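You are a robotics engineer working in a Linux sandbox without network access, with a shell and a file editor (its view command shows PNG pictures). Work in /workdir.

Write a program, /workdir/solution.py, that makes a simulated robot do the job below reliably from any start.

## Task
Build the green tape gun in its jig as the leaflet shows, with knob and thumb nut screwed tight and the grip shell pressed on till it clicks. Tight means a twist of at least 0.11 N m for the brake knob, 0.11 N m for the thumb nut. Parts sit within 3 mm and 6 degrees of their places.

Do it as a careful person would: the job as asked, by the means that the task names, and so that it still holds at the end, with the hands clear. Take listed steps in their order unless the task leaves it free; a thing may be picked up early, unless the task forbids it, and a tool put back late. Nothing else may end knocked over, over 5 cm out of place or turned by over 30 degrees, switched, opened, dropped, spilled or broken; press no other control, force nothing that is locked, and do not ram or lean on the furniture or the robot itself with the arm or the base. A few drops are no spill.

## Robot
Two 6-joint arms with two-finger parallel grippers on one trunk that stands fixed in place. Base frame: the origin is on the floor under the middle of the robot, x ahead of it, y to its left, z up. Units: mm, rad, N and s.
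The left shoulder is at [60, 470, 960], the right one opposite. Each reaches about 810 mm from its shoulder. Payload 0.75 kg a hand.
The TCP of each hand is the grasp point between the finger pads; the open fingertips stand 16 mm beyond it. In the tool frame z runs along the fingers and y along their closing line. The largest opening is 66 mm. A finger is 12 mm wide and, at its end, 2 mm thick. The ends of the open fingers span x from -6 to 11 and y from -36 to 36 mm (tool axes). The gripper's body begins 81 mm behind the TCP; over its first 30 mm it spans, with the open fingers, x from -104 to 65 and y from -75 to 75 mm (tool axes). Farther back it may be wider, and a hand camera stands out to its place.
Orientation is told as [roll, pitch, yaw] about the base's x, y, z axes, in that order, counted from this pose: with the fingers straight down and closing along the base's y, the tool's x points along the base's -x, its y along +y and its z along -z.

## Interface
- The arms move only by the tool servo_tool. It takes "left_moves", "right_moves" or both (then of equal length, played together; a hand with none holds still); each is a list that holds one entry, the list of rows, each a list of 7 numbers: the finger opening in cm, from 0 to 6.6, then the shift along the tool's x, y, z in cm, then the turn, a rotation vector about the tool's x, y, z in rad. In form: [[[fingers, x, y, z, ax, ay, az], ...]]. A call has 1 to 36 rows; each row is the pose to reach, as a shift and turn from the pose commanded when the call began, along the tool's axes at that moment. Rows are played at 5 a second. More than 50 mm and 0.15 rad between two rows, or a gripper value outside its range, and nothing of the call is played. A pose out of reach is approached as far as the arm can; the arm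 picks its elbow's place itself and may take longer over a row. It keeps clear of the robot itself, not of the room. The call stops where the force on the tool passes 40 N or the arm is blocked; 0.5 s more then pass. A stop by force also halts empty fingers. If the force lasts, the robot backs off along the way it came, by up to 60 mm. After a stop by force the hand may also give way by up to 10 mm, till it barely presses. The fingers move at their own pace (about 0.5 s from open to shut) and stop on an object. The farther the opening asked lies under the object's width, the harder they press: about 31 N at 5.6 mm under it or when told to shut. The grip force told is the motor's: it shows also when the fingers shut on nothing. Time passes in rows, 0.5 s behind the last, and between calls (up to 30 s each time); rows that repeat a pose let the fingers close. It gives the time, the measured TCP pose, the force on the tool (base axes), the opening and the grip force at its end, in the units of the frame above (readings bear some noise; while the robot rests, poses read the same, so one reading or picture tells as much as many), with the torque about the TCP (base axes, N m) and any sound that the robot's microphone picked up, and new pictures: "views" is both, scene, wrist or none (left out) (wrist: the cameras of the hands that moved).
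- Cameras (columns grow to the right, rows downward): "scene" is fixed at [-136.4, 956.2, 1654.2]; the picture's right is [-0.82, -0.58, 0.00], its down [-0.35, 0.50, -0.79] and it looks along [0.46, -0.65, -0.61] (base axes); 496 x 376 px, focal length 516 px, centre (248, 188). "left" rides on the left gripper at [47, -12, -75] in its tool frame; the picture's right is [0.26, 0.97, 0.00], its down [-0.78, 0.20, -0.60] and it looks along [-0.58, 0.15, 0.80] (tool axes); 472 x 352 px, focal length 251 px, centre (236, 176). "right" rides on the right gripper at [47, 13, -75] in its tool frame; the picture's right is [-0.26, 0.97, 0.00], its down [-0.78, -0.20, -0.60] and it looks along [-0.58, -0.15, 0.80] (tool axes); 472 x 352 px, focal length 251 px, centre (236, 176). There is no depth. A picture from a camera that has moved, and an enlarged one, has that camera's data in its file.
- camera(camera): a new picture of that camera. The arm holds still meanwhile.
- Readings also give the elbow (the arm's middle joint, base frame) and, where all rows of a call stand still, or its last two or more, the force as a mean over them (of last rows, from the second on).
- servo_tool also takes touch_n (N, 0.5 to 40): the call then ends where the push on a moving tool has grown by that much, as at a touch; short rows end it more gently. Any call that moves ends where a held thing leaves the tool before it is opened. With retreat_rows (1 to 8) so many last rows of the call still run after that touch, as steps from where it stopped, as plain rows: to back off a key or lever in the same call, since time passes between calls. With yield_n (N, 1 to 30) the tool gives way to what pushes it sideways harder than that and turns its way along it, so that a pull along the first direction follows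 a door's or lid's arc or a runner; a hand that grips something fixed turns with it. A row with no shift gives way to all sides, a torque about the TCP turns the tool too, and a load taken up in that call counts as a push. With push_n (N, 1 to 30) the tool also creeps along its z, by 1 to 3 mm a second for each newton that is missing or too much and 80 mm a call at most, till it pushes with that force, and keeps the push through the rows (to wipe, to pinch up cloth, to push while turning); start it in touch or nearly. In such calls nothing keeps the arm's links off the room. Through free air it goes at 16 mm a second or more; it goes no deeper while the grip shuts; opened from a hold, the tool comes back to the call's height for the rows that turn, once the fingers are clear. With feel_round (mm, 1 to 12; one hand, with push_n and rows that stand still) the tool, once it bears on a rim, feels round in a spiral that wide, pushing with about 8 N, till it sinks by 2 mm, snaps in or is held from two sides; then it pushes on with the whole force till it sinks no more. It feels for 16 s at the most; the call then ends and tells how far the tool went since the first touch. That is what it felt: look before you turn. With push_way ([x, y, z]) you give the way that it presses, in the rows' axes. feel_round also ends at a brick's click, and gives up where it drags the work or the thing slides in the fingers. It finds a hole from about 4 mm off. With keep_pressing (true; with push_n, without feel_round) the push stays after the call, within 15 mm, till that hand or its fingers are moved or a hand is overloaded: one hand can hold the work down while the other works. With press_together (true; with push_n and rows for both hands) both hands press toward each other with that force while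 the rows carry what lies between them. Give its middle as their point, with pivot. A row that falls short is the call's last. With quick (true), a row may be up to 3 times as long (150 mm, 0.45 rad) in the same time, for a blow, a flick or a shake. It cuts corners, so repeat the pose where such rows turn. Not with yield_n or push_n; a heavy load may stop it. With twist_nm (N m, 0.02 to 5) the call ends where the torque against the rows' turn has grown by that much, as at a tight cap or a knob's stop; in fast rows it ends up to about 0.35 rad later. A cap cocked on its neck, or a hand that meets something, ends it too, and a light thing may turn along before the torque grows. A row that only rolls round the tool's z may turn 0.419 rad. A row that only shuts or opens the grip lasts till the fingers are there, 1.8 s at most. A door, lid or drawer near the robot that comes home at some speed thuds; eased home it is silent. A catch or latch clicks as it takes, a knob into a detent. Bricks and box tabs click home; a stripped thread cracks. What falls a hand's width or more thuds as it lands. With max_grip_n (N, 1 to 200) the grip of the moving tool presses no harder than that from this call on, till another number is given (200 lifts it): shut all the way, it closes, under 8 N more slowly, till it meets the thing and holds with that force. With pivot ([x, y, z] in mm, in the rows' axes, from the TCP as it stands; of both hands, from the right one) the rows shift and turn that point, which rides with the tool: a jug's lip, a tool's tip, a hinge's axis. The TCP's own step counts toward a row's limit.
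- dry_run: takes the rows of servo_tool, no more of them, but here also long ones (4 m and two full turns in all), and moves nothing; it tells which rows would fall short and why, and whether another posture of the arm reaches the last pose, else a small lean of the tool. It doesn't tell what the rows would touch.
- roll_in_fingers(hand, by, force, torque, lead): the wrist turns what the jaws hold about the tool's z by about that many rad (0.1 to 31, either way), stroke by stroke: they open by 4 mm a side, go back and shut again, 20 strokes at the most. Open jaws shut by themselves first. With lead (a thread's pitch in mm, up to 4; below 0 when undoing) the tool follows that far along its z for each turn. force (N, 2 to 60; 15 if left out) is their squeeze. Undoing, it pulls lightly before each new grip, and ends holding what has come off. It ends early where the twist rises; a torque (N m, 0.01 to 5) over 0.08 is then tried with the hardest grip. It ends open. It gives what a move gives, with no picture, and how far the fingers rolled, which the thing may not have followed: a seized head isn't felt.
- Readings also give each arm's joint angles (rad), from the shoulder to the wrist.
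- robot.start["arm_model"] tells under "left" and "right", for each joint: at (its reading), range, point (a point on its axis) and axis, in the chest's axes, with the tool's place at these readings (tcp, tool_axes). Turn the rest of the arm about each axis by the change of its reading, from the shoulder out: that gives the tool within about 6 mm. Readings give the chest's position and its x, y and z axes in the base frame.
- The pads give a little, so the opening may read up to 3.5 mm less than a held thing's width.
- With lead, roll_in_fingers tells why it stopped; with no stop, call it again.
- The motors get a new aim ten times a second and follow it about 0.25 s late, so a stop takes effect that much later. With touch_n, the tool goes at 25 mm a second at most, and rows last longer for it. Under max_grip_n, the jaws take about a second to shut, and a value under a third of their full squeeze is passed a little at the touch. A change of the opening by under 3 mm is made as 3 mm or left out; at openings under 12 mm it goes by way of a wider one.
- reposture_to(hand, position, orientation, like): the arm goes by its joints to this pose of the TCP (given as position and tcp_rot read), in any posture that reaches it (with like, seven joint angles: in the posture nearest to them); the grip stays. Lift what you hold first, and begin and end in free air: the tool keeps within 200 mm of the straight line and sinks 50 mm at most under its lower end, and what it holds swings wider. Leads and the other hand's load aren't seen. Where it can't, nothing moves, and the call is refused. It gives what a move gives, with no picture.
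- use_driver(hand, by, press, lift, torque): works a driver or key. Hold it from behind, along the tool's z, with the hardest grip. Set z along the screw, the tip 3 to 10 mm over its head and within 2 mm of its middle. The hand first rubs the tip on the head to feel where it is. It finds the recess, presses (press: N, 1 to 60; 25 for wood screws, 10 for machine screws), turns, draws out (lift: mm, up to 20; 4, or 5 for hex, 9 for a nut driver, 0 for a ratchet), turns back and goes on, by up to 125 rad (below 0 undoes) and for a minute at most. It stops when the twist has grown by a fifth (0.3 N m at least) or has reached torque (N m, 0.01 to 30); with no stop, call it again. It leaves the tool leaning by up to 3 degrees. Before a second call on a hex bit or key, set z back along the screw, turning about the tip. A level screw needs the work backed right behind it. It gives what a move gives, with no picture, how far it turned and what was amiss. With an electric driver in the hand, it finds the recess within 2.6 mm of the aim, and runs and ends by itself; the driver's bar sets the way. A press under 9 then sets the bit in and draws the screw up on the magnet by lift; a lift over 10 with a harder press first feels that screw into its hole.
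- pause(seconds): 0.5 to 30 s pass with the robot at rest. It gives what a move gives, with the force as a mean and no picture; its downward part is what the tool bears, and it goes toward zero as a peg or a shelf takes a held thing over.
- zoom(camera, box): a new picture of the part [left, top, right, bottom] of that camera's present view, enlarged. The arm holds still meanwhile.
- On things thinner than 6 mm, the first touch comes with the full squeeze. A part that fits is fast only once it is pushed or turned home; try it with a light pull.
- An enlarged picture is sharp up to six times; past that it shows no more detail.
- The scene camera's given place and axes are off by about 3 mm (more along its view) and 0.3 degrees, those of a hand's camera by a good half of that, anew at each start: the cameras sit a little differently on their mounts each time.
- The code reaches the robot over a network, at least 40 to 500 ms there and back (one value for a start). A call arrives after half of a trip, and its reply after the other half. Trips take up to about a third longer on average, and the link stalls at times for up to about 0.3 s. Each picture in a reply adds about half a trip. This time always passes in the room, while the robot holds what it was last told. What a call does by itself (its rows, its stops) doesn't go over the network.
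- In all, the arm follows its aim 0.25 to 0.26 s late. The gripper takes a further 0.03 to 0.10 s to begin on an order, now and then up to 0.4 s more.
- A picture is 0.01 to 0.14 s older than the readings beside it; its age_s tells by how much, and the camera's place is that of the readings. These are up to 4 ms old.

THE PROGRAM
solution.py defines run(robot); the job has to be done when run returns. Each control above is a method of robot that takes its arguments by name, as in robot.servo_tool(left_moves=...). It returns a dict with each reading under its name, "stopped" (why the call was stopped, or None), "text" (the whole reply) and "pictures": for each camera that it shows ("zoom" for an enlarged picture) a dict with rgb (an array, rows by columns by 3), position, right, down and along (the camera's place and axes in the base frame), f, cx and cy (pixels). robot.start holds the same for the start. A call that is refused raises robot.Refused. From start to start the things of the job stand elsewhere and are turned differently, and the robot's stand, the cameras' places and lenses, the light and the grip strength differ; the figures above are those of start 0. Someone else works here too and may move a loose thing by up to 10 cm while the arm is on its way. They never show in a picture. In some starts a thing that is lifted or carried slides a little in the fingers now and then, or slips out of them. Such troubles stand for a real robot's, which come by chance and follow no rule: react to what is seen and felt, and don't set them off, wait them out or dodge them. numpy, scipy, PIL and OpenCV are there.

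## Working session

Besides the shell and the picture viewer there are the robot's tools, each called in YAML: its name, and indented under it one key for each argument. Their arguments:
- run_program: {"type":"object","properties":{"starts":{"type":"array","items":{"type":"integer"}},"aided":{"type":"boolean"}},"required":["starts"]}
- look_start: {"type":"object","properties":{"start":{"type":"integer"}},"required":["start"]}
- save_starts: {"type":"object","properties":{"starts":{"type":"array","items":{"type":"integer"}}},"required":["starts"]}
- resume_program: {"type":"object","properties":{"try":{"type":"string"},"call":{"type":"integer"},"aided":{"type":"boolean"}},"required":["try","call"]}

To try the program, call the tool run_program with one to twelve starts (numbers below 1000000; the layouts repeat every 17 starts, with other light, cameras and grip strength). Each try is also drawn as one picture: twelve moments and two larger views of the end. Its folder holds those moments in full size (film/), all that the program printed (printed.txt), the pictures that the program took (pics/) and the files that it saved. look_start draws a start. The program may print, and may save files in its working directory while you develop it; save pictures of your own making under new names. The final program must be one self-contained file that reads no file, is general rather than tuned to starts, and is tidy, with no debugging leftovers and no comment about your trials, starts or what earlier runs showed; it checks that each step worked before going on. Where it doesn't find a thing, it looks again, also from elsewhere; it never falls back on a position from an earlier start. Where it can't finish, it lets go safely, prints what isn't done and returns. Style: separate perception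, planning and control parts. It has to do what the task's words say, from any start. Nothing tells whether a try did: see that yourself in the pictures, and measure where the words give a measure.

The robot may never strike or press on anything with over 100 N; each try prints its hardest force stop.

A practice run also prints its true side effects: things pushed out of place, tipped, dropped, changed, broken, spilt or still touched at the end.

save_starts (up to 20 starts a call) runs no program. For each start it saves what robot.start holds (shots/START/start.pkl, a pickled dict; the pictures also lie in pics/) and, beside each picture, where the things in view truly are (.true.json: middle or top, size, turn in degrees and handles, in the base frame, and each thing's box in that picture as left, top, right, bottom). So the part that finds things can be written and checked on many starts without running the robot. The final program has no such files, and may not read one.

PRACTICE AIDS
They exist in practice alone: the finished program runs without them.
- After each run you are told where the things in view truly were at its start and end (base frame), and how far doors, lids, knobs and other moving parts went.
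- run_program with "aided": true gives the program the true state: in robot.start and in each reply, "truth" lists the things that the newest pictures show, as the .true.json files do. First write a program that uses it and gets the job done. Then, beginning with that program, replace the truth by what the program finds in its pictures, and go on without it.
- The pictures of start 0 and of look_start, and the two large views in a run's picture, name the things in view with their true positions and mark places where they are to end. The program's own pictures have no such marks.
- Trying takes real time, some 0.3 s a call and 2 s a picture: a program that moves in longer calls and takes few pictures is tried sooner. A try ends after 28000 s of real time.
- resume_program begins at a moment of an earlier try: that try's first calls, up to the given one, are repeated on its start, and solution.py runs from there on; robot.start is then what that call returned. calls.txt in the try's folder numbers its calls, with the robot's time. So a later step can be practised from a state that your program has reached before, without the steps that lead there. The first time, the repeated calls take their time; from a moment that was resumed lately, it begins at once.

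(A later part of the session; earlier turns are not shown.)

```bash
cd /workdir && ./odd.py 028 | cut -c1-220 | head -120
```

```text
##### 028_start51
[83 160s] unregistered left [0. 0.] [-137.4 288.9 166.4]
[90 170s] unregistered left [0. 0.] [-135.2 291.5 170.7]
[131 240s] unregistered left [0. 0.] [-10.1 297.6 152. ]
<198 servo_tool> the left tool went since the first touch: [8.8, -0.4, 1.4]
!! knob: it did not go onto its post
[221 402s] lower knob 9 [-0.6 0.9 3.7] [1.2 -1.2 13.4]
[226 403s] held knob v22 sup 0.49 sc 3.1 [43. 78.3 89.5] t 1 ([46, 77, 89], 0, 39) n4 in [2.9 0. 8.7] w 28.9
<233 servo_tool> the left tool went since the first touch: [-1.6, 1.2, -1.9]
!! knob: it did not go onto its post
[254 475s] lower knob 9 [0.9 0.2 1.1] [5.7 -3.2 12.8]
[257 476s] unregistered left [0. 0.] [-24.3 45.1 138.7]
<260 servo_tool> the left tool went since the first touch: [9.8, 4.5, 0.4]
[264 493s] held knob v27 sup 0.52 sc 2.4 [56.4 82.1 87.2] t 11 ([57, 83, 87], 11, 68) n4 in [1.7 -0.1 7.5] w 29.2
!! knob: it did not go onto its post
[290 545s] lower knob 9 [1.7 -2. 2.9] [4.1 -3.2 10.8]
[295 546s] unregistered right [0. 0.] [-99.2 -67.2 157.8]
<296 servo_tool> the left tool went since the first touch: [-1.0, -2.7, -5.7] stopped in row 6 (left hand): it sank and 
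[300 556s] unregistered right [0. 0.] [-100.4 -67.6 157.7]
[300 556s] held knob v31 sup 0.51 sc 2.3 [50.5 61.5 76.7] t 140 ([49, 67, 81], 38, -28) n4 in [0.2 -0.2 5.7] w 28.9
!! knob: it did not go onto its post
[302 562s] move knob left hand over
[309 599s] at grasp knob right [51.9 41.1 20.1]
[315 611s] held knob v33 sup 0.58 sc 1.5 [-33.5 -110.4 192.3] t 71 ([-35, -108, 191], 74, 77) n2 in [-2.4 -4.5 5.7] w 28.9
!! knob: the other hand could not take it over
[321 628s] unregistered left [0. 0.] [-47.4 94.5 76.1]
[323 628s] held knob v34 sup 0.49 sc 3.0 [46.7 72.1 91.6] t 3 ([48, 78, 91], 4, 34) n4 in [-2.2 -4.6 7.6] w 28.9
[327 641s] unregistered left [0. 0.] [-48.1 92.3 76.1]
[329 641s] held knob v35 sup 0.56 sc 3.1 [47.1 71. 92.6] t 2 ([48, 78, 91], 4, 34) n4 in [-2.2 -4.6 7.6] w 28.9
[335 651s] unregistered left [0. 0.] [-48.5 96.9 74.6]
[337 651s] held knob v36 sup 0.60 sc 3.1 [46.7 76.8 90.4] t 4 ([47, 85, 89], 2, 34) n4 in [-7.3 -4.7 13.7] w 28.9
[343 658s] held knob v37 sup 0.60 sc 3.6 [46.9 75.7 89.4] t 3 ([47, 82, 89], 6, 34) n4 in [-6.6 -3.9 12.7] w 28.9
[352 675s] lower knob 9 [2.8 0.2 6.6] [2.7 -1.2 14.5]
[355 676s] unregistered left [0. 0.] [-45. 93.6 70.3]
[357 676s] held knob v38 sup 0.64 sc 4.5 [48.8 74.7 88.5] t 1 ([49, 82, 88], 2, 34) n4 in [-2.5 -2.8 8.1] w 28.9
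<358 servo_tool> the left tool went since the first touch: [4.3, 1.5, -4.2]
[360 696s] unregistered left [0. 0.] [-39.7 94.6 63.2]
[362 696s] held knob v39 sup 0.74 sc 5.9 [52.9 74.6 86.1] t 4 ([54, 83, 85], 4, 34) n4 in [-3.1 -1.7 8.9] w 28.9
!! knob: it did not go onto its post
[364 700s] move knob left
[373 738s] seen knob v40 sup 0.79 sc 11.0 [13.1 218.9 10. ] t 0 ([16, 222, 8], 0, 98) n2
[376 748s] seen knob v41 sup 0.77 sc 10.4 [13.8 218.6 9.2] t 0 ([16, 222, 8], 0, 98) n2
[393 772s] held knob v42 sup 0.81 sc 8.4 [13.4 219.7 49.5] t 0 ([15, 223, 49], 0, 98) n2 in [4.4 -0.8 9.1] w 28.9
[401 787s] held knob v43 sup 0.76 sc 6.3 [47.4 73.3 89.5] t 0 ([49, 80, 88], 0, 120) n4 in [4.4 -0.2 9. ] w 28.9
[408 794s] held knob v44 sup 0.78 sc 6.5 [46.7 76.2 92.1] t 1 ([48, 83, 91], 0, 120) n4 in [4.5 -0.1 8.9] w 28.9
[417 810s] lower knob 9 [3.7 2. 3.1] [-2.3 1.2 12.1]
[422 811s] held knob v45 sup 0.78 sc 6.4 [50.7 77.3 85. ] t 4 ([52, 85, 85], 4, 121) n4 in [4.5 -0.1 8.9] w 29.2
<423 servo_tool> the left tool went since the first touch: [2.6, 2.6, -2.0]
[427 830s] held knob v46 sup 0.77 sc 6.1 [54.8 78.2 85.8] t 4 ([56, 88, 85], 5, 119) n4 in [4.4 -0. 8.7] w 28.9
!! knob: it did not go onto its post
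[439 858s] unregistered right [0. 0.] [-11.3 -141.2 223.3]
[439 858s] held knob v47 sup 0.80 sc 5.9 [45.4 80.6 90.1] t 1 ([48, 86, 88], 0, 89) n4 in [4.7 0. 6.5] w 28.9
[446 865s] unregistered right [0. 0.] [-12.3 -140.7 223.3]
[446 865s] held knob v48 sup 0.79 sc 5.8 [46.2 74.9 94.4] t 0 ([49, 80, 91], 0, 89) n4 in [4.9 -0.1 6.4] w 28.9
[454 879s] lower knob 9 [1.9 -1.8 6.2] [2.7 -2.5 11.1]
[459 880s] unregistered right [0. 0.] [-13. -141.1 223.3]
[459 880s] held knob v49 sup 0.80 sc 5.8 [46.8 72.1 87.9] t 12 ([50, 79, 87], 12, 86) n4 in [4.8 -0.1 6.5] w 28.9
<460 servo_tool> the left tool went since the first touch: [-2.3, -2.6, -5.9] stopped in row 6 (left hand): it sank and 
[464 893s] unregistered right [0. 0.] [-12.7 -139.2 223.3]
[464 893s] held knob v50 sup 0.59 sc 2.4 [54. 60.5 76.1] t 32 ([52, 73, 80], 33, 79) n4 in [3.9 -0.2 6. ] w 28.9
!! knob: it did not go onto its post
[473 923s] unregistered left [0. 0.] [-22. 154.5 101.8]
[475 923s] held knob v51 sup 0.46 sc 1.0 [39.5 70. 86.4] t 5 ([42, 87, 88], 2, 96) n4 in [-4.4 1.9 16.4] w 28.9
[479 936s] unregistered left [0. 0.] [-29.9 144.3 101.8]
[481 936s] held knob v52 sup 0.67 sc 4.3 [39. 68.4 90.3] t 2 ([42, 87, 88], 2, 96) n4 in [-4.4 1.9 16.4] w 28.9
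[487 946s] unregistered left [0. 0.] [-18.7 151. 98.3]
[489 946s] held knob v53 sup 0.45 sc 2.7 [49.9 79.3 87.9] t 1 ([51, 94, 88], 1, 96) n4 in [2.8 5.3 5.8] w 28.9
[492 952s] unregistered left [0. 0.] [-21. 151.8 98.3]
[494 952s] held knob v54 sup 0.68 sc 4.9 [47.4 78.4 90.3] t 1 ([51, 94, 88], 1, 96) n4 in [2.8 5.3 5.8] w 28.9
[500 963s] unregistered left [0. 0.] [-19. 147.8 99.1]
[502 963s] held knob v55 sup 0.64 sc 4.4 [44.5 77.4 91.1] t 0 ([49, 92, 88], 2, 96) n4 in [3.5 5.7 4.5] w 28.9
[511 980s] lower knob 9 [3.8 1.7 5. ] [0.4 -1. 12.7]
[514 981s] unregistered left [0. 0.] [-17.3 144.9 96. ]
[516 981s] held knob v56 sup 0.61 sc 3.9 [50.7 75.1 88.1] t 3 ([55, 91, 85], 4, 99) n4 in [4.6 5.5 2.8] w 28.9
<517 servo_tool> the left tool went since the first touch: [-2.0, -0.3, -1.4]
[519 1002s] unregistered left [0. 0.] [-18.6 144.7 92. ]
[521 1002s] held knob v57 sup 0.71 sc 4.9 [49.1 73.9 88. ] t 3 ([54, 91, 85], 4, 97) n4 in [2.3 6.7 5.3] w 28.9
!! knob: it did not go onto its post
[533 1034s] held knob v58 sup 0.63 sc 4.3 [46.9 75.1 88.3] t 1 ([49, 92, 88], 2, 110) n4 in [1.3 4.1 4.8] w 28.9
[539 1044s] lower knob 9 [-0.9 2.9 -1.2] [0.1 0.5 8.7]
[544 1045s] held knob v59 sup 0.46 sc 1.3 [43.1 83.9 78.4] t 59 ([42, 101, 77], 49, 100) n4 in [-3.7 4.1 15.9] w 28.9
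[550 1059s] held knob v60 sup 0.35 sc -0.6 [44.4 82.4 77.4] t 60 ([44, 100, 80], 50, 99) n4 in [-3.7 4.1 15.9] w 28.9
!! knob: it did not go onto its post
[560 1086s] held knob v61 sup 0.00 sc -inf [55.5 71.5 94.9] t 64 ([33, 90, 89], 51, 126) n4 in [-3.7 4.1 15.9] w 28.9
[565 1092s] held knob v62 sup 0.34 sc -0.7 [42.1 73.7 92.5] t 49 ([33, 90, 88], 51, 126) n4 in [-3.7 4.1 15.9] w 28.9
[573 1101s] held knob v63 sup 0.76 sc 4.6 [36.7 73.3 92. ] t 52 ([40, 90, 93], 51, 127) n4 in [-3.7 4.1 15.9] w 28.9
!! knob: it has shifted in the fingers
[580 1127s] unregistered left [0. 0.] [30.3 21. 166. ]
[582 1127s] held knob v64 sup 0.53 sc 3.9 [35.4 72.9 94.7] t 0 ([54, 92, 94], 0, -149) n4 in [2.4 -0. 1.5] w 28.9
[590 1138s] held knob v65 sup 0.43 sc 3.2 [59.1 78. 96.7] t 1 ([64, 92, 92], 0, -149) n4 in [2.5 -0. 1.5] w 28.9
[596 1149s] unregistered right [0. 0.] [45.8 -175.6 171.6]
[596 1149s] held knob v66 sup 0.59 sc 3.2 [60.1 83. 90.8] t 6 ([63, 93, 90], 1, -149) n4 in [2.5 -0. 1.5] w 28.9
[602 1159s] unregistered left [0. 0.] [31.3 24.5 164.1]
[604 1159s] held knob v67 sup 0.47 sc 1.3 [47. 70.7 90.6] t 6 ([49, 87, 89], 6, -149) n4 in [-1. 0.1 6.3] w 28.9
[608 1172s] unregistered left [0. 0.] [38.2 25. 164.1]
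[610 1172s] held knob v68 sup 0.46 sc 1.6 [42.2 71.7 89.9] t 4 ([49, 86, 89], 6, -149) n4 in [-1. 0.1 6.3] w 28.9
[616 1183s] lower knob 9 [2.5 0.4 2.4] [-8. 4.8 10.8]
[619 1184s] unregistered left [0. 0.] [36.1 22.7 157.9]
[621 1184s] held knob v69 sup 0.51 sc 3.2 [44.1 73.9 83.2] t 5 ([56, 90, 86], 4, -148) n4 in [1.3 2. 2.8] w 28.9
[628 1194s] unregistered left [0. 0.] [29.5 19.7 200.3]
[630 1194s] seen knob v70 sup 0.38 sc -4.2 [45.5 75. 80.8] t 2 ([71, 86, 26], 94, -99) n4
[636 1206s] seen knob v71 sup 0.37 sc -5.0 [46. 76.2 73.5] t 2 ([71, 86, 26], 94, -99) n4
[642 1216s] seen knob v72 sup 0.38 sc -4.3 [45.3 75.3 80.4] t 2 ([71, 86, 26], 94, -99) n4
!! knob: not seen on its post
<644 servo_tool> right hand out of reach, approached as far as the arm can: row 6 (row 6: the arm can't take that pose f
[651 1237s] unregistered right [0. 0.] [-81.8 -140.3 151.1]
[651 1237s] seen knob v73 sup 0.42 sc -3.2 [45.1 75.3 76. ] t 1 ([71, 86, 26], 94, -99) n2
[654 1245s] unregistered right [0. 0.] [-81.8 -140.3 151.1]
[656 1245s] seen knob v74 sup 0.35 sc -3.8 [46. 75.2 85.4] t 1 ([71, 86, 26], 94, -99) n4
[661 1262s] unregistered right [0. 0.] [-86.2 -136.3 151. ]
[663 1262s] seen knob v75 sup 0.37 sc -3.9 [45.5 75.6 83.8] t 1 ([71, 86, 26], 94, -99) n4
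!! knob: not seen on its post
!! knob: no hand can take it as it seems to lie
[697 1347s] unregistered right [0. 0.] [-89.7 -65.1 142.5]
[697 1347s] seen knob v76 sup 0.44 sc -2.3 [45.8 75.5 75. ] t 1 ([71, 86, 26], 94, -99) n2
[701 1357s] unregistered right [0. 0.] [-89.7 -65.1 142.5]
[703 1357s] seen knob v77 sup 0.41 sc -2.5 [46.3 75.3 73.9] t 2 ([71, 86, 26], 94, -99) n4
[708 1374s] unregistered right [0. 0.] [-95.9 -71.1 142.5]
[710 1374s] seen knob v78 sup 0.39 sc -3.8 [46.3 75.3 74.2] t 3 ([71, 86, 26], 94, -99) n4
!! knob: not seen on its post
```

```bash
cd /workdir && wc -l src/*.py && cat src/80_job.py
```

```text
    19 src/00_header.py
   174 src/10_geometry.py
   159 src/20_shapes.py
   145 src/25_models.py
   347 src/30_fit.py
   300 src/35_search.py
   116 src/37_measure.py
    95 src/40_calibration.py
   155 src/45_scene.py
   563 src/50_planning.py
   215 src/60_control.py
   552 src/80_job.py
  2840 total
# ======================================================================
# The job: every step is checked, and a failed one is taken up afresh
# ======================================================================

# Base-frame views for the left arm (x, y, z, heading, lean); the right arm mirrors them.
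PARK = (330, 430, 1020, 0, 0)
SURVEY = np.array([(330, 430, 990, -70, 5), (500, 430, 1010, -70, 5), (410, 320, 1050, -10, -20),
                   (480, 220, 980, 50, 0), (340, 130, 1000, -30, -10), (440, 170, 1010, -55, 0)])
SURVEY_SHIFTS = [(0, 0, 0, 0, 0), (-45, -35, -20, 25, 0), (20, 50, -15, -20, 12)]
SEARCH_ORDER = ("roll", "hub", "shell", "cheek", "wiper", "rubber", "knob", "washer", "nut", "guide")
SQUEEZE = dict(washer=8, hub=25, roll=30, knob=20, guide=20, rubber=20, wiper=22, cheek=28, nut=20, shell=28)
STEPS_PER_PART = 30
SNUG, TIGHT = 0.1, 0.18


class Setback(Exception):
    """A step did not work out."""


def expect(condition, complaint):
    if not condition:
        raise Setback(complaint)


def expect_done(stopped):
    expect(not stopped, f"the arm was stopped ({stopped})")


class Job:
    def __init__(self, robot):
        self.robot = robot
        self.calibration = Calibration(robot.start)
        self.scene = Scene()
        self.eyes = Eyes(robot, self.calibration, self.scene)
        self.planner = Planner(self.calibration)
        self.arms = {side: Arm(robot, side, self.calibration) for side in SIDES}
        self.searches = 0
        self.failed_picks = []
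        self.misfit = self.at_post = False

    def trace(self, *what):
        pass

    # ---- getting about

    def other(self, arm):
        return self.arms[opposite(arm.side)]

    @staticmethod
    def posture(arm, view):
        x, y, z, heading, lean = view
        sign = 1 if arm.side == "left" else -1
        return arm.linkage.solve(rigid(tool_rotation(sign * heading, lean), [x, sign * y, z]))

    def obstacles(self, without=None):
        return Obstacles(self.scene.clouds(without))

    @staticmethod
    def hand_body(arm):
        return Placed(arm.pose, None, hand_mesh(int(round(arm.width))), "hand")

    def travel(self, arm, joints):
        """Move to the joints by a way that is clear of the things and of the other hand."""
        expect(arm.linkage.room(joints) > -0.05, "the place is out of reach")
        points, margins = roomy(hand_cloud(int(max(arm.width, arm.opening))))
        if arm.part:
            load = apply(arm.held, arm.part.mesh.cloud[::12])
            points, margins = np.r_[points, load], np.r_[margins, np.full(len(load), 6.0)]
        other = self.other(arm)
        clouds = self.scene.clouds() + [apply(other.pose, self.hand_body(other).mesh.cloud)]
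        if other.part:
            clouds.append(apply(other.pose @ other.held, other.part.mesh.cloud))
        way = self.planner.way(arm.side, arm.goal, joints, (points, margins), Obstacles(clouds))
        stopped = arm.sweep(way, 22 if arm.part else 32)
        if stopped == ASTRAY:
            arm.jump(joints - [0, 0.2, 0, 0, 0, 0])
            stopped = arm.sweep([arm.goal, joints], 22)
        expect_done(stopped)

    def come_over(self, arm, pose, offset):
        """Travel to the offset from the pose, or to as much of it as is within reach."""
        self.park(self.other(arm))
        choices = arm.readings_for(np.array([shifted(pose, share * offset) for share in (1, 0.8, 0.6, 0.4)]))
        self.travel(arm, choices[np.argmax(arm.linkage.room(choices) > 0)])

    def park(self, arm):
        joints = self.posture(arm, PARK)
        if np.abs(joints - arm.goal).max() > 0.1:
            self.travel(arm, joints)

    # ---- finding things

    def tour(self, shift, move):
        """Pictures of the table from both hands: (side, picture, joints, opening)."""
        views = []
        for arm in self.arms.values():
            for view in SURVEY + shift:
                move(arm, self.posture(arm, view))
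                views.append((arm.side, self.eyes.picture(arm.side), arm.joints, arm.width))
            move(arm, self.posture(arm, PARK))
        return views

    def get_bearings(self):
        """Look the table over: where the board, the cameras, the hands and the parts truly are."""
        for arm in self.arms.values():
            arm.jump(self.posture(arm, PARK))
        for shift in SURVEY_SHIFTS:
            views = self.tour(shift, lambda arm, joints: arm.sweep([arm.goal, joints], 36))
            shots = self.eyes.orient(views)
            if shots:
                self.scene.note_surroundings(shots)
                for name in SEARCH_ORDER:
                    self.note_part(PARTS[name], shots)
                self.scene.note_clutter(shots)
                return
        raise Setback("the board with the jig was not found")

    def note_part(self, part, shots):
        body = find_part(part, shots, self.scene.others(part.name))
        if body is not None:
            self.scene.put(part, body.pose)
            self.trace("found", part, apply(body.pose, part.mesh.centre))

    def search(self, part):
        """Look for a lost part: on its post if it was lost there, and over the table from other places each time."""
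        for arm in self.arms.values():
            arm.opening = WIDEST
            self.park(arm)
        self.searches += 1
        if self.at_post and self.searches % 2:
            self.scene.put(part, self.scene.seat(part))
            self.see_seated(part)
        else:
            shift = SURVEY_SHIFTS[self.searches % len(SURVEY_SHIFTS)]
            self.note_part(part, self.eyes.placed_shots(self.tour(shift, self.travel)))
            expect(part.name in self.scene.bodies, "not found")

    def watch(self, arm, targets, anew=False):
        """Bring the other hand to where its camera sees the targets from the side, or from a new side."""
        watcher = self.other(arm)
        watching = self.eyes.has_in_view(watcher, targets.mean(0))
        if watching and not anew:
            return
        eyes = np.array([(hand.pose @ CAMERA_MOUNTS[hand.side])[:3, 3] for hand in (arm, watcher)[:1 + watching]])
        obstacles = Obstacles(self.scene.clouds() + [apply(arm.pose, self.hand_body(arm).mesh.cloud)])
        pose = self.planner.viewpoint(watcher.side, targets, eyes, obstacles)
        if pose is not None:
            watcher.opening = WIDEST
            self.travel(watcher, watcher.readings_for(pose))

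    def look_at(self, part, pose, first, also=None):
        """Shots of a part that should be at the pose: from the first arm, and from the other if it has it in view."""
        centre = apply(pose, part.mesh.centre)
        focus = centre if also is None else (centre + also) / 2
        radius = part.mesh.radius + np.linalg.norm(focus - centre) + 10
        arms = [first] + [self.other(first)] * self.eyes.has_in_view(self.other(first), centre)
        return [shot for arm in arms for shot in self.eyes.look(
            arm, focus, radius, [Placed(pose, None, part.mesh, part.name), self.hand_body(self.other(arm))])]

    def examine(self, arm, part, pose, measure, looks, also=None):
        """Measure a part that should be at the pose; while in doubt, the other hand looks from elsewhere."""
        for look in range(looks):
            if look:
                self.watch(arm, sight_marks(part, pose), anew=True)
            shots = self.look_at(part, pose, arm, also)
            match = measure(shots, self.scene.others(part.name))
            arm.seen_from(match.eye)
            self.trace("held" if arm.part else "seen", part, shots, *match[:3])
            if is_sure(match):
                break
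        return match

    def see_lying(self, arm, part):
        """Measure a loose part from close by; it counts as lost if it is not there."""
        pose = self.scene.bodies[part.name].pose
        match = self.examine(arm, part, pose, functools.partial(measure_lying, part, pose), 2)
        del self.scene.bodies[part.name]
        expect(is_sure(match), "not where it was")
        self.scene.put(part, match.pose)
        return match.pose

    def see_held(self, arm, also=None):
        """Measure how the part lies in the hand; returns its pose."""
        self.check_hold(arm)
        match = self.examine(arm, arm.part, arm.pose @ arm.held,
                             lambda *seen: measure_held(arm.part, arm.pose, arm.held, arm.width, *seen), 2, also)
        if is_sure(match) or match.support > 0.4 and np.less(gap(match.pose, arm.pose @ arm.held), (8, 15)).all():
            arm.held = inverse(arm.pose) @ match.pose
        return arm.pose @ arm.held

    # ---- taking and passing on

    def check_hold(self, arm):
        if arm.width < 0.5 * arm.span:
            arm.part = None
            raise Setback("slipped out of the fingers")

    def shut_on(self, arm, part, pose, grasp, leeway):
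        """Grip the part; the fingers open again unless they find it as wide as it should be."""
        opening = arm.opening
        arm.relax()
        arm.squeeze(SQUEEZE[part.name])
        self.trace("shut", part, arm.width, grasp.width)
        if not 0.7 * grasp.width - 1 < arm.width < grasp.width + leeway:
            arm.open_to(opening)
            return False
        arm.part, arm.held, arm.span = part, inverse(arm.pose) @ pose, grasp.width
        return True

    def shunned(self, pick):
        """The extra cost of a pick that is like one that has failed."""
        return sum(6.0 for pose in self.failed_picks if np.less(gap(pose, pick.pose), (12, 20)).all())

    def approach_part(self, part, option):
        """Come over the planned pose and look again; that pose moved with the part, or None if it lies otherwise."""
        arm, planned = self.arms[option.side], self.scene.bodies[part.name].pose
        arm.opening = option.opening
        self.come_over(arm, option.pose, 40 * approach(option.pose))
        pose = nearest_equivalent(part, self.see_lying(arm, part), planned)
        self.scene.put(part, pose)
        target = pose @ inverse(planned) @ option.pose
        alike = np.less(gap(centred(part, pose), centred(part, planned)), (6, 9)).all()
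        return target if alike and arm.linkage.room(arm.readings_for(target, arm.goal)) > 0.005 else None

    def pick(self, part):
        self.scene.put(part, right_way_up(part, self.scene.bodies[part.name].pose))
        surroundings = self.scene.bodies[part.name].pose, self.obstacles(), self.obstacles(part.name)
        self.planner.may_flip = surroundings[0][2, 2] < 0.7
        pick = self.planner.route(part, *surroundings, self.shunned)
        if pick is None or len(self.failed_picks) > 2 and not self.at_post:
            return self.nudge(part, self.planner.nudge(part, *surroundings))
        target = self.approach_part(part, pick)
        if target is None:
            return
        arm, way, pose = self.arms[pick.side], approach(target), self.scene.bodies[part.name].pose
        self.failed_picks.append(target)
        stopped = arm.close_in(target, way, 14)
        self.trace("at grasp", part, arm.side, arm.miss(target), pick.cost, pick.grasp.cost)
        if stopped or not self.shut_on(arm, part, pose, pick.grasp, 7):
            arm.shift(40 * way)
            raise Setback("the fingers missed it")
        del self.scene.bodies[part.name]
        arm.shift(UP * max(40, self.at_post * (ENTRY[part.name] + 12 - mouth_of(part, pose)[2])))
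        self.failed_picks, self.misfit, self.at_post = [], False, False
        self.see_held(arm)

    def nudge(self, part, plan):
        """Slide a part that cannot be taken as it lies along the table."""
        self.failed_picks = []
        if plan is None:
            del self.scene.bodies[part.name]
            raise Setback("no hand can take it as it seems to lie")
        arm, result = self.arms[plan.start.side], plan.result @ inverse(self.scene.bodies[part.name].pose)
        target = self.approach_part(part, plan.start)
        if target is None:
            return
        stopped = arm.close_in(target, approach(target), 14)
        if plan.presses and not stopped:
            arm.touch_down(8)
            arm.bear(4)
        if not (stopped or any(arm.shift(leg, 5) for leg in plan.legs)):
            self.scene.put(part, result @ self.scene.bodies[part.name].pose)
        self.trace("nudged", part, plan.legs, plan.presses, apply(arm.pose, FINGERTIP), arm.force)
        arm.relax()
        arm.shift(8 * (UP if plan.presses else -unit(plan.legs[0])))
        arm.shift(40 * approach(target))
        arm.open_to(WIDEST)
        self.see_lying(arm, part)

    def pass_on(self, arm):
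        """Bring the held part one step nearer to its seat."""
        self.check_hold(arm)
        move = self.planner.next_move(arm.side, arm.part, Grasp(inverse(arm.held), arm.width, 0), self.obstacles())
        self.trace("move", arm.part, arm.side, move and move[0])
        if move is None:
            part = arm.part
            self.lay_aside(arm)
            self.see_lying(arm, part)
        else:
            {"seat": self.seat, "hand over": self.hand_over, "set down": self.set_down}[move[0]](arm, move[1])

    def hand_over(self, giver, meeting):
        part, taker, taking = giver.part, self.other(giver), meeting.taking
        self.park(taker)
        self.travel(giver, giver.readings_for(meeting.place))
        giver.relax()
        self.check_hold(giver)
        expected = giver.pose @ giver.held
        taker.opening = taking.opening
        self.travel(taker, taker.readings_for(expected @ taking.pose @ rigid(None, -UP * 45)))
        blockers = [self.hand_body(giver), Placed(expected, None, part.mesh, part.name)]
        shots = self.eyes.look(taker, apply(expected, part.mesh.centre), part.mesh.radius + 12, blockers)
        match = measure_offered(part, expected, shots, self.scene.others())
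        self.trace("offered", part, shots, *match[:3])
        pose = nearest_equivalent(part, match.pose, expected)
        target, back = pose @ taking.pose, -(pose @ taking.pose)[:3, 2]
        waiting, as_planned = taker.pose, gap(pose, expected)[1] < 30
        if is_sure(match) and not as_planned and is_pinched(part, inverse(giver.pose) @ pose, giver.width):
            giver.held = inverse(giver.pose) @ pose
        taken = is_sure(match) and as_planned and not taker.close_in(target, back, 22)
        self.trace("at grasp", part, taker.side, taker.miss(target))
        if not (taken and self.shut_on(taker, part, pose, taking.grasp, 2)):
            taker.glide(waiting)
            self.park(taker)
            giver.open_to(0)
            self.see_held(giver)
            raise Setback("the other hand could not take it over")
        giver.part = None
        giver.open_to(giver.width + 14)
        giver.shift(-50 * giver.pose[:3, 2])
        self.see_held(taker)
        self.park(giver)

    def let_go(self, arm, spare=10):
        """Open the fingers and draw them back."""
        part, pose = arm.part, arm.pose @ arm.held
        arm.relax()
        arm.open_to(arm.width + spare)
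        arm.part = None
        self.scene.put(part, pose)
        arm.shift(42 * approach(arm.pose))

    def set_down(self, arm, option):
        place = option.pose @ arm.held
        self.come_over(arm, option.pose, UP * 30)
        self.watch(arm, sight_marks(arm.part, arm.pose @ arm.held))
        self.see_held(arm)
        arm.glide(nearest_equivalent(arm.part, place, arm.pose @ arm.held) @ inverse(arm.held), 5)
        self.let_go(arm)

    def lay_aside(self, arm):
        """Lay the part on a free spot of the board, in whatever way the hand can."""
        part = arm.part
        option = self.planner.lay_down(arm.side, part, Grasp(inverse(arm.held), arm.width, 0), self.obstacles())
        expect(np.isfinite(option.cost), "no place to lay it down")
        self.come_over(arm, option.pose, UP * 30)
        arm.glide(option.pose, 5)
        self.let_go(arm)

    # ---- seating

    def line_up(self, arm, slant):
        """Hold the part over its post, a shade against the way it would skid; returns the seat, turned as the part is."""
        part = arm.part
        for _ in range(3):
            pose = self.see_held(arm, tip_of(part))
            seat = nearest_equivalent(part, self.scene.seat(part), pose) @ slant
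            above = shifted(seat, UP * hover_height(part) - 0.5 * arm.lean())
            miss, tilt = np.linalg.norm((mouth_of(part, above) - mouth_of(part, pose))[:2]), gap(seat, pose)[1]
            self.trace("line up", part, mouth_of(part, above) - mouth_of(part, pose), tilt)
            expect(miss < 25 and tilt < 25, "it has shifted in the fingers")
            expect_done(arm.settle(above @ inverse(arm.held), UP, 0.8))
            if miss < 2.5 and tilt < 2:
                break
        return seat

    def lower(self, arm, seat, enough):
        """Lower the part to the pose; if it stays above the height that is enough, press until it sinks."""
        def sunk():
            return mouth_of(arm.part, arm.pose @ arm.held)[2] < enough

        arm.glide(seat @ inverse(arm.held), 4)
        for force in (0, 3, 6, 9):
            if force:
                arm.bear(force)
            if force == 3 and not sunk() and not arm.part.round:
                arm.wiggle(seat[:3, 3])
            self.trace("lower", arm.part, force, mouth_of(arm.part, arm.pose @ arm.held) - mouth_of(arm.part, seat), arm.force)
            if sunk() and not force:
                return True
            if sunk() or force in (0, 9):
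                arm.relax()
            if sunk():
                return True
        return False

    def seat(self, arm, option):
        """Slip the part over its post, see that it went on, lower it and let go."""
        part = arm.part
        release, hover, planned = RELEASE.get(part.name, 0), hover_height(part), option.pose @ arm.held
        slant = rigid(nearest_equivalent(part, part.seat, planned)[:3, :3].T @ planned[:3, :3])
        self.come_over(arm, shifted(option.pose, UP * (hover - release)), UP * 18)
        expect_done(arm.glide(shifted(option.pose, UP * (hover - release)), 6))
        self.watch(arm, sight_marks(part, shifted(part.seat, UP * hover)))
        seat = self.line_up(arm, slant)
        self.at_post, self.searches = True, 0
        self.lower(arm, shifted(seat, UP * max(hover - HOVER - 6.5, release) - 0.5 * arm.lean()), ENTRY[part.name] - 2.3)
        pose = self.see_held(arm, tip_of(part))
        if not is_on_post(part, seat, pose) and mouth_of(part, pose)[2] > ENTRY[part.name] - 2.5:
            arm.feel_for_hole()
            pose = self.see_held(arm, tip_of(part))
        if not is_on_post(part, seat, pose):
            arm.shift(UP * (ENTRY[part.name] + 16 - mouth_of(part, pose)[2]))
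            self.at_post = False
            raise Setback("it did not go onto its post")
        seat = nearest_equivalent(part, self.scene.seat(part), seat) @ slant
        height = mouth_of(part, pose)[2] - part.seat[2, 3]
        while height > release + 0.5:
            height = max(height - 9, release)
            if not self.lower(arm, shifted(seat, UP * height), part.seat[2, 3] + height + 3.5):
                break
        self.let_go(arm)
        self.scene.put(part, shifted(seat, UP * (release if part.name in THREADED else 0)))

    def see_seated(self, part):
        """Look at the part on its post; returns how high above its seat it is."""
        arm = min(self.arms.values(), key=lambda arm: gap(arm.pose, part.seat)[0])
        pose = self.scene.bodies[part.name].pose
        arm.open_to(WIDEST)
        self.watch(arm, sight_marks(part, pose))
        if not self.eyes.has_in_view(arm, apply(pose, part.mesh.centre)):
            arm = self.other(arm)
        seat = nearest_equivalent(part, self.scene.seat(part), pose)
        match = self.examine(arm, part, pose, functools.partial(measure_seated, part, seat), 3)
        del self.scene.bodies[part.name]
        expect(is_sure(match), "not seen on its post")
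        self.scene.put(part, match.pose)
        expect(is_on_post(part, seat, match.pose), "it is not on its post")
        return (centred(part, match.pose) - centred(part, seat))[2, 3]

    # ---- making fast

    def screw(self, part):
        """Turn the part down its thread stroke by stroke, until it twice withstands the full twist."""
        side, poses = self.planner.stroke(part, self.obstacles(part.name))
        expect(side, "no hand can turn it")
        arm, opening = self.arms[side], GRASPS[part.name][0].width + 12
        height = (centred(part, self.scene.bodies[part.name].pose) - centred(part, part.seat))[2, 3]
        arm.opening = opening
        self.come_over(arm, shifted(poses[len(poses) // 2], UP * height), UP * 30)
        self.eyes.look(arm, top_of(part), 40)
        poses = self.scene.frame.pose @ poses
        arm.glide(shifted(poses[len(poses) // 2], UP * height))
        arm.pass_through(shifted(poses[len(poses) // 2::-2], UP * height))
        turned, stops = 0.0, 0
        while stops < 3:
            expect(turned < 10 * 360, "it does not come tight")
            start = shifted(poses[0], UP * max(height - turned / 360, 0))
            if np.linalg.norm(arm.miss(start)) > 2.5:
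                expect_done(arm.settle(start, UP, 2.0))
            first, arm.opening = arm.pose, 0
            self.trace("stroke", part, arm.miss(start), stops, turned)
            step, twist, grip = (3, TIGHT, FULL_GRIP) if stops else (7.4, SNUG, 16)
            stopped = arm.pass_through(screwed(first, self.scene.seat(part), 5 * (len(poses) - 1), step),
                                       fingers_first=True, twist_nm=twist, max_grip_n=grip)
            angle, width = gap(first, arm.pose)[1], arm.width
            self.trace("turned", part, angle, width, arm.force, stopped)
            turned += angle
            stops = stops + 1 if stopped and "torque" in stopped and (angle < 15 or stops < 2) else 0
            arm.opening = opening
            if stopped:
                arm.open_to(opening)
            back = shifted(poses[:int(angle / 5) + 1], UP * max(height - turned / 360, 0))
            arm.pass_through(np.r_[back[:0:-2], back[:1], back[:1]], fingers_first=True, quick=True, max_grip_n=FULL_GRIP)
            if abs(width - GRASPS[part.name][0].width) > 4:
                arm.shift(UP * 30)
                raise Setback("the fingers missed it")
        self.scene.put(part, self.scene.seat(part))
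        arm.shift(UP * 16)
        arm.pass_through(shifted(poses[:len(poses) // 2], UP * 16))
        arm.shift(30 * approach(arm.pose))

    def push_down(self, part, place, forces):
        """Press on a place of the part with the shut fingertips, harder each time, until it clicks; True if it did."""
        option = self.planner.touch(place + UP * 9, self.obstacles(part.name), [-UP * 15])
        expect(np.isfinite(option.cost), "no hand can press on it")
        arm = self.arms[option.side]
        arm.opening = 0
        self.come_over(arm, option.pose, UP * 20)
        expect_done(arm.settle(option.pose, UP, 1.5))
        arm.touch_down(11)
        self.trace("touch", part, apply(arm.pose, FINGERTIP) - place, arm.force)
        for force in forces:
            if arm.clicked or arm.bear(force):
                break
            self.trace("pushed", part, force, apply(arm.pose, FINGERTIP) - place, arm.force)
        arm.relax()
        arm.shift(UP * 14)
        arm.shift(26 * approach(option.pose))
        return arm.clicked

    def press_shell(self, part, height):
        """Press on the middle of the shell, then on its ends, until it is heard to click."""
        return any(arm.clicked for arm in self.arms.values()) or any(
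            self.push_down(part, apply(self.scene.seat(part), [x, 0, part.height + height]), range(6, 31, 4))
            for x in (0, 28, -28))

    def finish(self, part):
        """Bring a part that is on its post all the way home; True once it is there."""
        height = self.see_seated(part)
        if part.name == "shell":
            self.misfit = not self.press_shell(part, max(height, 0))
            return not self.misfit
        if part.name in THREADED:
            self.screw(part)
            self.calibration.loosen(3, 1)
            height = self.see_seated(part)
        elif height > 2.5:
            self.push_down(part, top_of(part) + UP * height, (3, 6))
            height = self.see_seated(part)
        self.misfit = height > 2.5 and part.name not in THREADED
        return height < 2.5

    # ---- the whole

    def step(self, part):
        """Do what comes next for the part; True when it is fitted."""
        holders = [arm for arm in self.arms.values() if arm.part]
        if holders:
            self.pass_on(holders[0])
        elif part.name not in self.scene.bodies:
            self.search(part)
        elif is_on_post(part, self.scene.seat(part), self.scene.bodies[part.name].pose) and not self.misfit:
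            return self.finish(part)
        else:
            self.pick(part)
        return False

    def fit(self, part):
        self.failed_picks, self.at_post, self.planner.whim = [], False, 0.0
        self.calibration.loosen(0.7, 0.2)
        for arm in self.arms.values():
            arm.clicked = False
        for _ in range(STEPS_PER_PART):
            try:
                if self.step(part):
                    return True
            except (Setback, self.robot.Refused) as trouble:
                print(f"{part.name}: {trouble}")
                self.planner.whim = min(self.planner.whim + 0.6, 2.0)
        return False

    def stand_back(self):
        """Lay down whatever is held and take both hands clear."""
        for arm in self.arms.values():
            for action in (self.lay_aside, self.park) if arm.part else (self.park,):
                try:
                    action(arm)
                except (Setback, self.robot.Refused) as trouble:
                    print(f"{arm.side} hand: {trouble}")


def run(robot):
    job, left = Job(robot), list(PARTS)
    try:
        job.get_bearings()
        while left and job.fit(PARTS[left[0]]):
            left.pop(0)
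    except (Setback, robot.Refused) as trouble:
        print(trouble)
    job.stand_back()
    print("Not done: " + ", ".join(left) if left else "The tape gun is built.")
```

```bash
cd /workdir && cat tr.sh; ./tr.sh 028_start51 "checkpoint knob" 70 | cut -c1-230
```

```text
#!/bin/bash
# tr.sh run [from-pattern] [lines] [exclude]
f=$(ls -d /workdir/runs/$1* | head -1)/trace.txt
sed -n "/${2:-.}/,\$p" $f | grep -v "${4:-stroke\|turned\|found}" | cut -c1-${W:-170} | head -${3:-60}
== checkpoint knob call 159 cpu 78 ([505.0, 100.0], -90.0)
[164 296s] seen knob v16 sup 0.75 sc 11.1 [ 40.  168.    9.2] tilt 0 ([40, 166, 8], 0, -7) n2
[176 317s] at grasp knob left [1.5 0.4 0.7] 1.2 0.0
[178 319s] shut knob 28.9 29.5
[181 321s] held knob v17 sup 0.81 sc 8.2 [ 39.  167.3  47.7] tilt 0 ([39, 165, 47], 0, -6) n2 in [1.8 2.1 9.8] w 28.9
[181 321s] move knob left seat
[189 337s] held knob v18 sup 0.78 sc 5.3 [45.1 74.1 85.7] tilt 0 ([45, 73, 86], 0, 24) n4 in [ 2.5 -0.1 10.1] w 28.9
[189 337s] line up knob [-0.1  1.7  5.2] 0.3
[192 344s] lower knob 0 [0.1 0.2 2. ] [0.9 0.5 1.8]
[197 345s] held knob v19 sup 0.80 sc 5.8 [46.4 75.5 85.5] tilt 1 ([46, 75, 86], 1, 24) n4 in [ 2.6 -0.1 10. ] w 28.9
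   <198 servo_tool> the left tool went since the first touch: [8.8, -0.4, 1.4]
[202 364s] held knob v20 sup 0.74 sc 5.4 [54.  76.  85.2] tilt 6 ([54, 75, 85], 6, 25) n4 in [ 2.6 -0.1  9.9] w 29.2
!! knob: it did not go onto its post
[204 369s] move knob left seat
[213 387s] held knob v21 sup 0.76 sc 4.5 [45.7 76.7 88.3] tilt 2 ([46, 76, 89], 2, 38) n4 in [ 3.  -0.1  8.3] w 28.9
[213 387s] line up knob [-0.7  0.4  2.7] 1.7
[217 397s] lower knob 0 [0.1 0.3 3.7] [-2.5  1.   5.3]
[219 399s] lower knob 3 [-0.4  0.6  3.6] [ 1.7 -1.2  7.8]
[220 401s] lower knob 6 [-0.4  0.8  3.6] [ 3.9 -2.9 11.6]
[221 402s] lower knob 9 [-0.6  0.9  3.7] [ 1.2 -1.2 13.4]
[226 403s] held knob v22 sup 0.49 sc 3.1 [43.  78.3 89.5] tilt 1 ([46, 77, 89], 0, 39) n4 in [2.9 0.  8.7] w 28.9
[232 417s] held knob v23 sup 0.66 sc 4.1 [46.4 77.6 90.1] tilt 0 ([47, 76, 90], 0, 39) n4 in [2.9 0.  8.7] w 28.9
   <233 servo_tool> the left tool went since the first touch: [-1.6, 1.2, -1.9]
[237 438s] held knob v24 sup 0.68 sc 3.2 [48.8 77.4 85. ] tilt 4 ([50, 76, 85], 4, 40) n4 in [ 3.  -0.   8.5] w 28.9
!! knob: it did not go onto its post
[239 444s] move knob left seat
[248 464s] held knob v25 sup 0.61 sc 4.7 [44.5 76.8 87.9] tilt 1 ([45, 76, 88], 1, 70) n4 in [ 2.1 -0.1  7.7] w 28.9
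[248 464s] line up knob [-0.4  1.8  3.1] 0.8
[250 469s] lower knob 0 [ 1.1 -0.2  2.3] [-3.3  2.7  6.1]
[252 472s] lower knob 3 [ 0.9 -0.1  2.2] [ 2.1 -1.4  7.8]
[253 473s] lower knob 6 [0.9 0.1 2.1] [ 6.5 -3.6 10.3]
[254 475s] lower knob 9 [0.9 0.2 1.1] [ 5.7 -3.2 12.8]
[257 476s] unregistered left [0. 0.] [-24.3  45.1 138.7]
[259 476s] held knob v26 sup 0.77 sc 4.3 [46.9 78.1 84.6] tilt 4 ([46, 78, 85], 4, 68) n4 in [ 2.2 -0.   7.7] w 29.2
   <260 servo_tool> the left tool went since the first touch: [9.8, 4.5, 0.4]
[264 493s] held knob v27 sup 0.52 sc 2.4 [56.4 82.1 87.2] tilt 11 ([57, 83, 87], 11, 68) n4 in [ 1.7 -0.1  7.5] w 29.2
!! knob: it did not go onto its post
[266 498s] move knob left seat
[275 522s] held knob v28 sup 0.72 sc 5.5 [46.2 75.5 88.3] tilt 9 ([46, 76, 89], 9, -32) n4 in [ 1.2 -0.2  6.2] w 29.2
[275 522s] line up knob [-3.   2.4  2.6] 9.1
[283 532s] held knob v29 sup 0.74 sc 5.6 [43.7 76.1 91.9] tilt 0 ([43, 76, 92], 0, -32) n4 in [ 1.8 -0.3  5.9] w 29.2
[283 532s] line up knob [ 2.4 -0.4 -0.9] 0.4
[286 540s] lower knob 0 [ 1.4 -0.3  5.4] [-1.3  1.7  8.9]
[288 542s] lower knob 3 [ 1.8 -0.5  5.4] [-2.4 -0.5  5.5]
[289 544s] lower knob 6 [ 1.8 -1.   4.3] [ 1.4 -1.3 11.6]
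[290 545s] lower knob 9 [ 1.7 -2.   2.9] [ 4.1 -3.2 10.8]
[295 546s] unregistered right [0. 0.] [-99.2 -67.2 157.8]
[295 546s] held knob v30 sup 0.78 sc 4.7 [47.7 72.5 85.9] tilt 16 ([47, 72, 87], 16, -33) n4 in [ 1.8 -0.2  6. ] w 29.2
   <296 servo_tool> the left tool went since the first touch: [-1.0, -2.7, -5.7] stopped in row 6 (left hand): it sank and bears again, or is held from two sides; the com
[300 556s] unregistered right [0. 0.] [-100.4  -67.6  157.7]
[300 556s] held knob v31 sup 0.51 sc 2.3 [50.5 61.5 76.7] tilt 140 ([49, 67, 81], 38, -28) n4 in [ 0.2 -0.2  5.7] w 28.9
!! knob: it did not go onto its post
[302 562s] move knob left hand over
[309 599s] offered knob v32 sup 0.71 sc 2.5 [ -35.  -110.2  191.3] tilt 75 ([-34, -108, 191], 73, 76) n2 in [-3.5  0.8 11.4] w 28.9
[309 599s] at grasp knob right [51.9 41.1 20.1]
[315 611s] held knob v33 sup 0.58 sc 1.5 [ -33.5 -110.4  192.3] tilt 71 ([-35, -108, 191], 74, 77) n2 in [-2.4 -4.5  5.7] w 28.9
!! knob: the other hand could not take it over
[315 611s] move knob left seat
[321 628s] unregistered left [0. 0.] [-47.4  94.5  76.1]
[323 628s] far right [8.1 0.4] [  42.1 -160.4  224.9]
[323 628s] held knob v34 sup 0.49 sc 3.0 [46.7 72.1 91.6] tilt 3 ([48, 78, 91], 4, 34) n4 in [-2.2 -4.6  7.6] w 28.9
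[327 641s] unregistered left [0. 0.] [-48.1  92.3  76.1]
[329 641s] held knob v35 sup 0.56 sc 3.1 [47.1 71.  92.6] tilt 2 ([48, 78, 91], 4, 34) n4 in [-2.2 -4.6  7.6] w 28.9
[329 641s] line up knob [-0.5  5.2 -1.7] 2.2
[335 651s] unregistered left [0. 0.] [-48.5  96.9  74.6]
[337 651s] held knob v36 sup 0.60 sc 3.1 [46.7 76.8 90.4] tilt 4 ([47, 85, 89], 2, 34) n4 in [-7.3 -4.7 13.7] w 28.9
[337 651s] line up knob [ 0.5 -2.1  0.6] 3.9
[343 658s] held knob v37 sup 0.60 sc 3.6 [46.9 75.7 89.4] tilt 3 ([47, 82, 89], 6, 34) n4 in [-6.6 -3.9 12.7] w 28.9
[343 658s] line up knob [ 0.6 -0.3  1.6] 3.4
[348 670s] lower knob 0 [ 2.6 -0.2  6.6] [-6.2  3.8  8.8]
```

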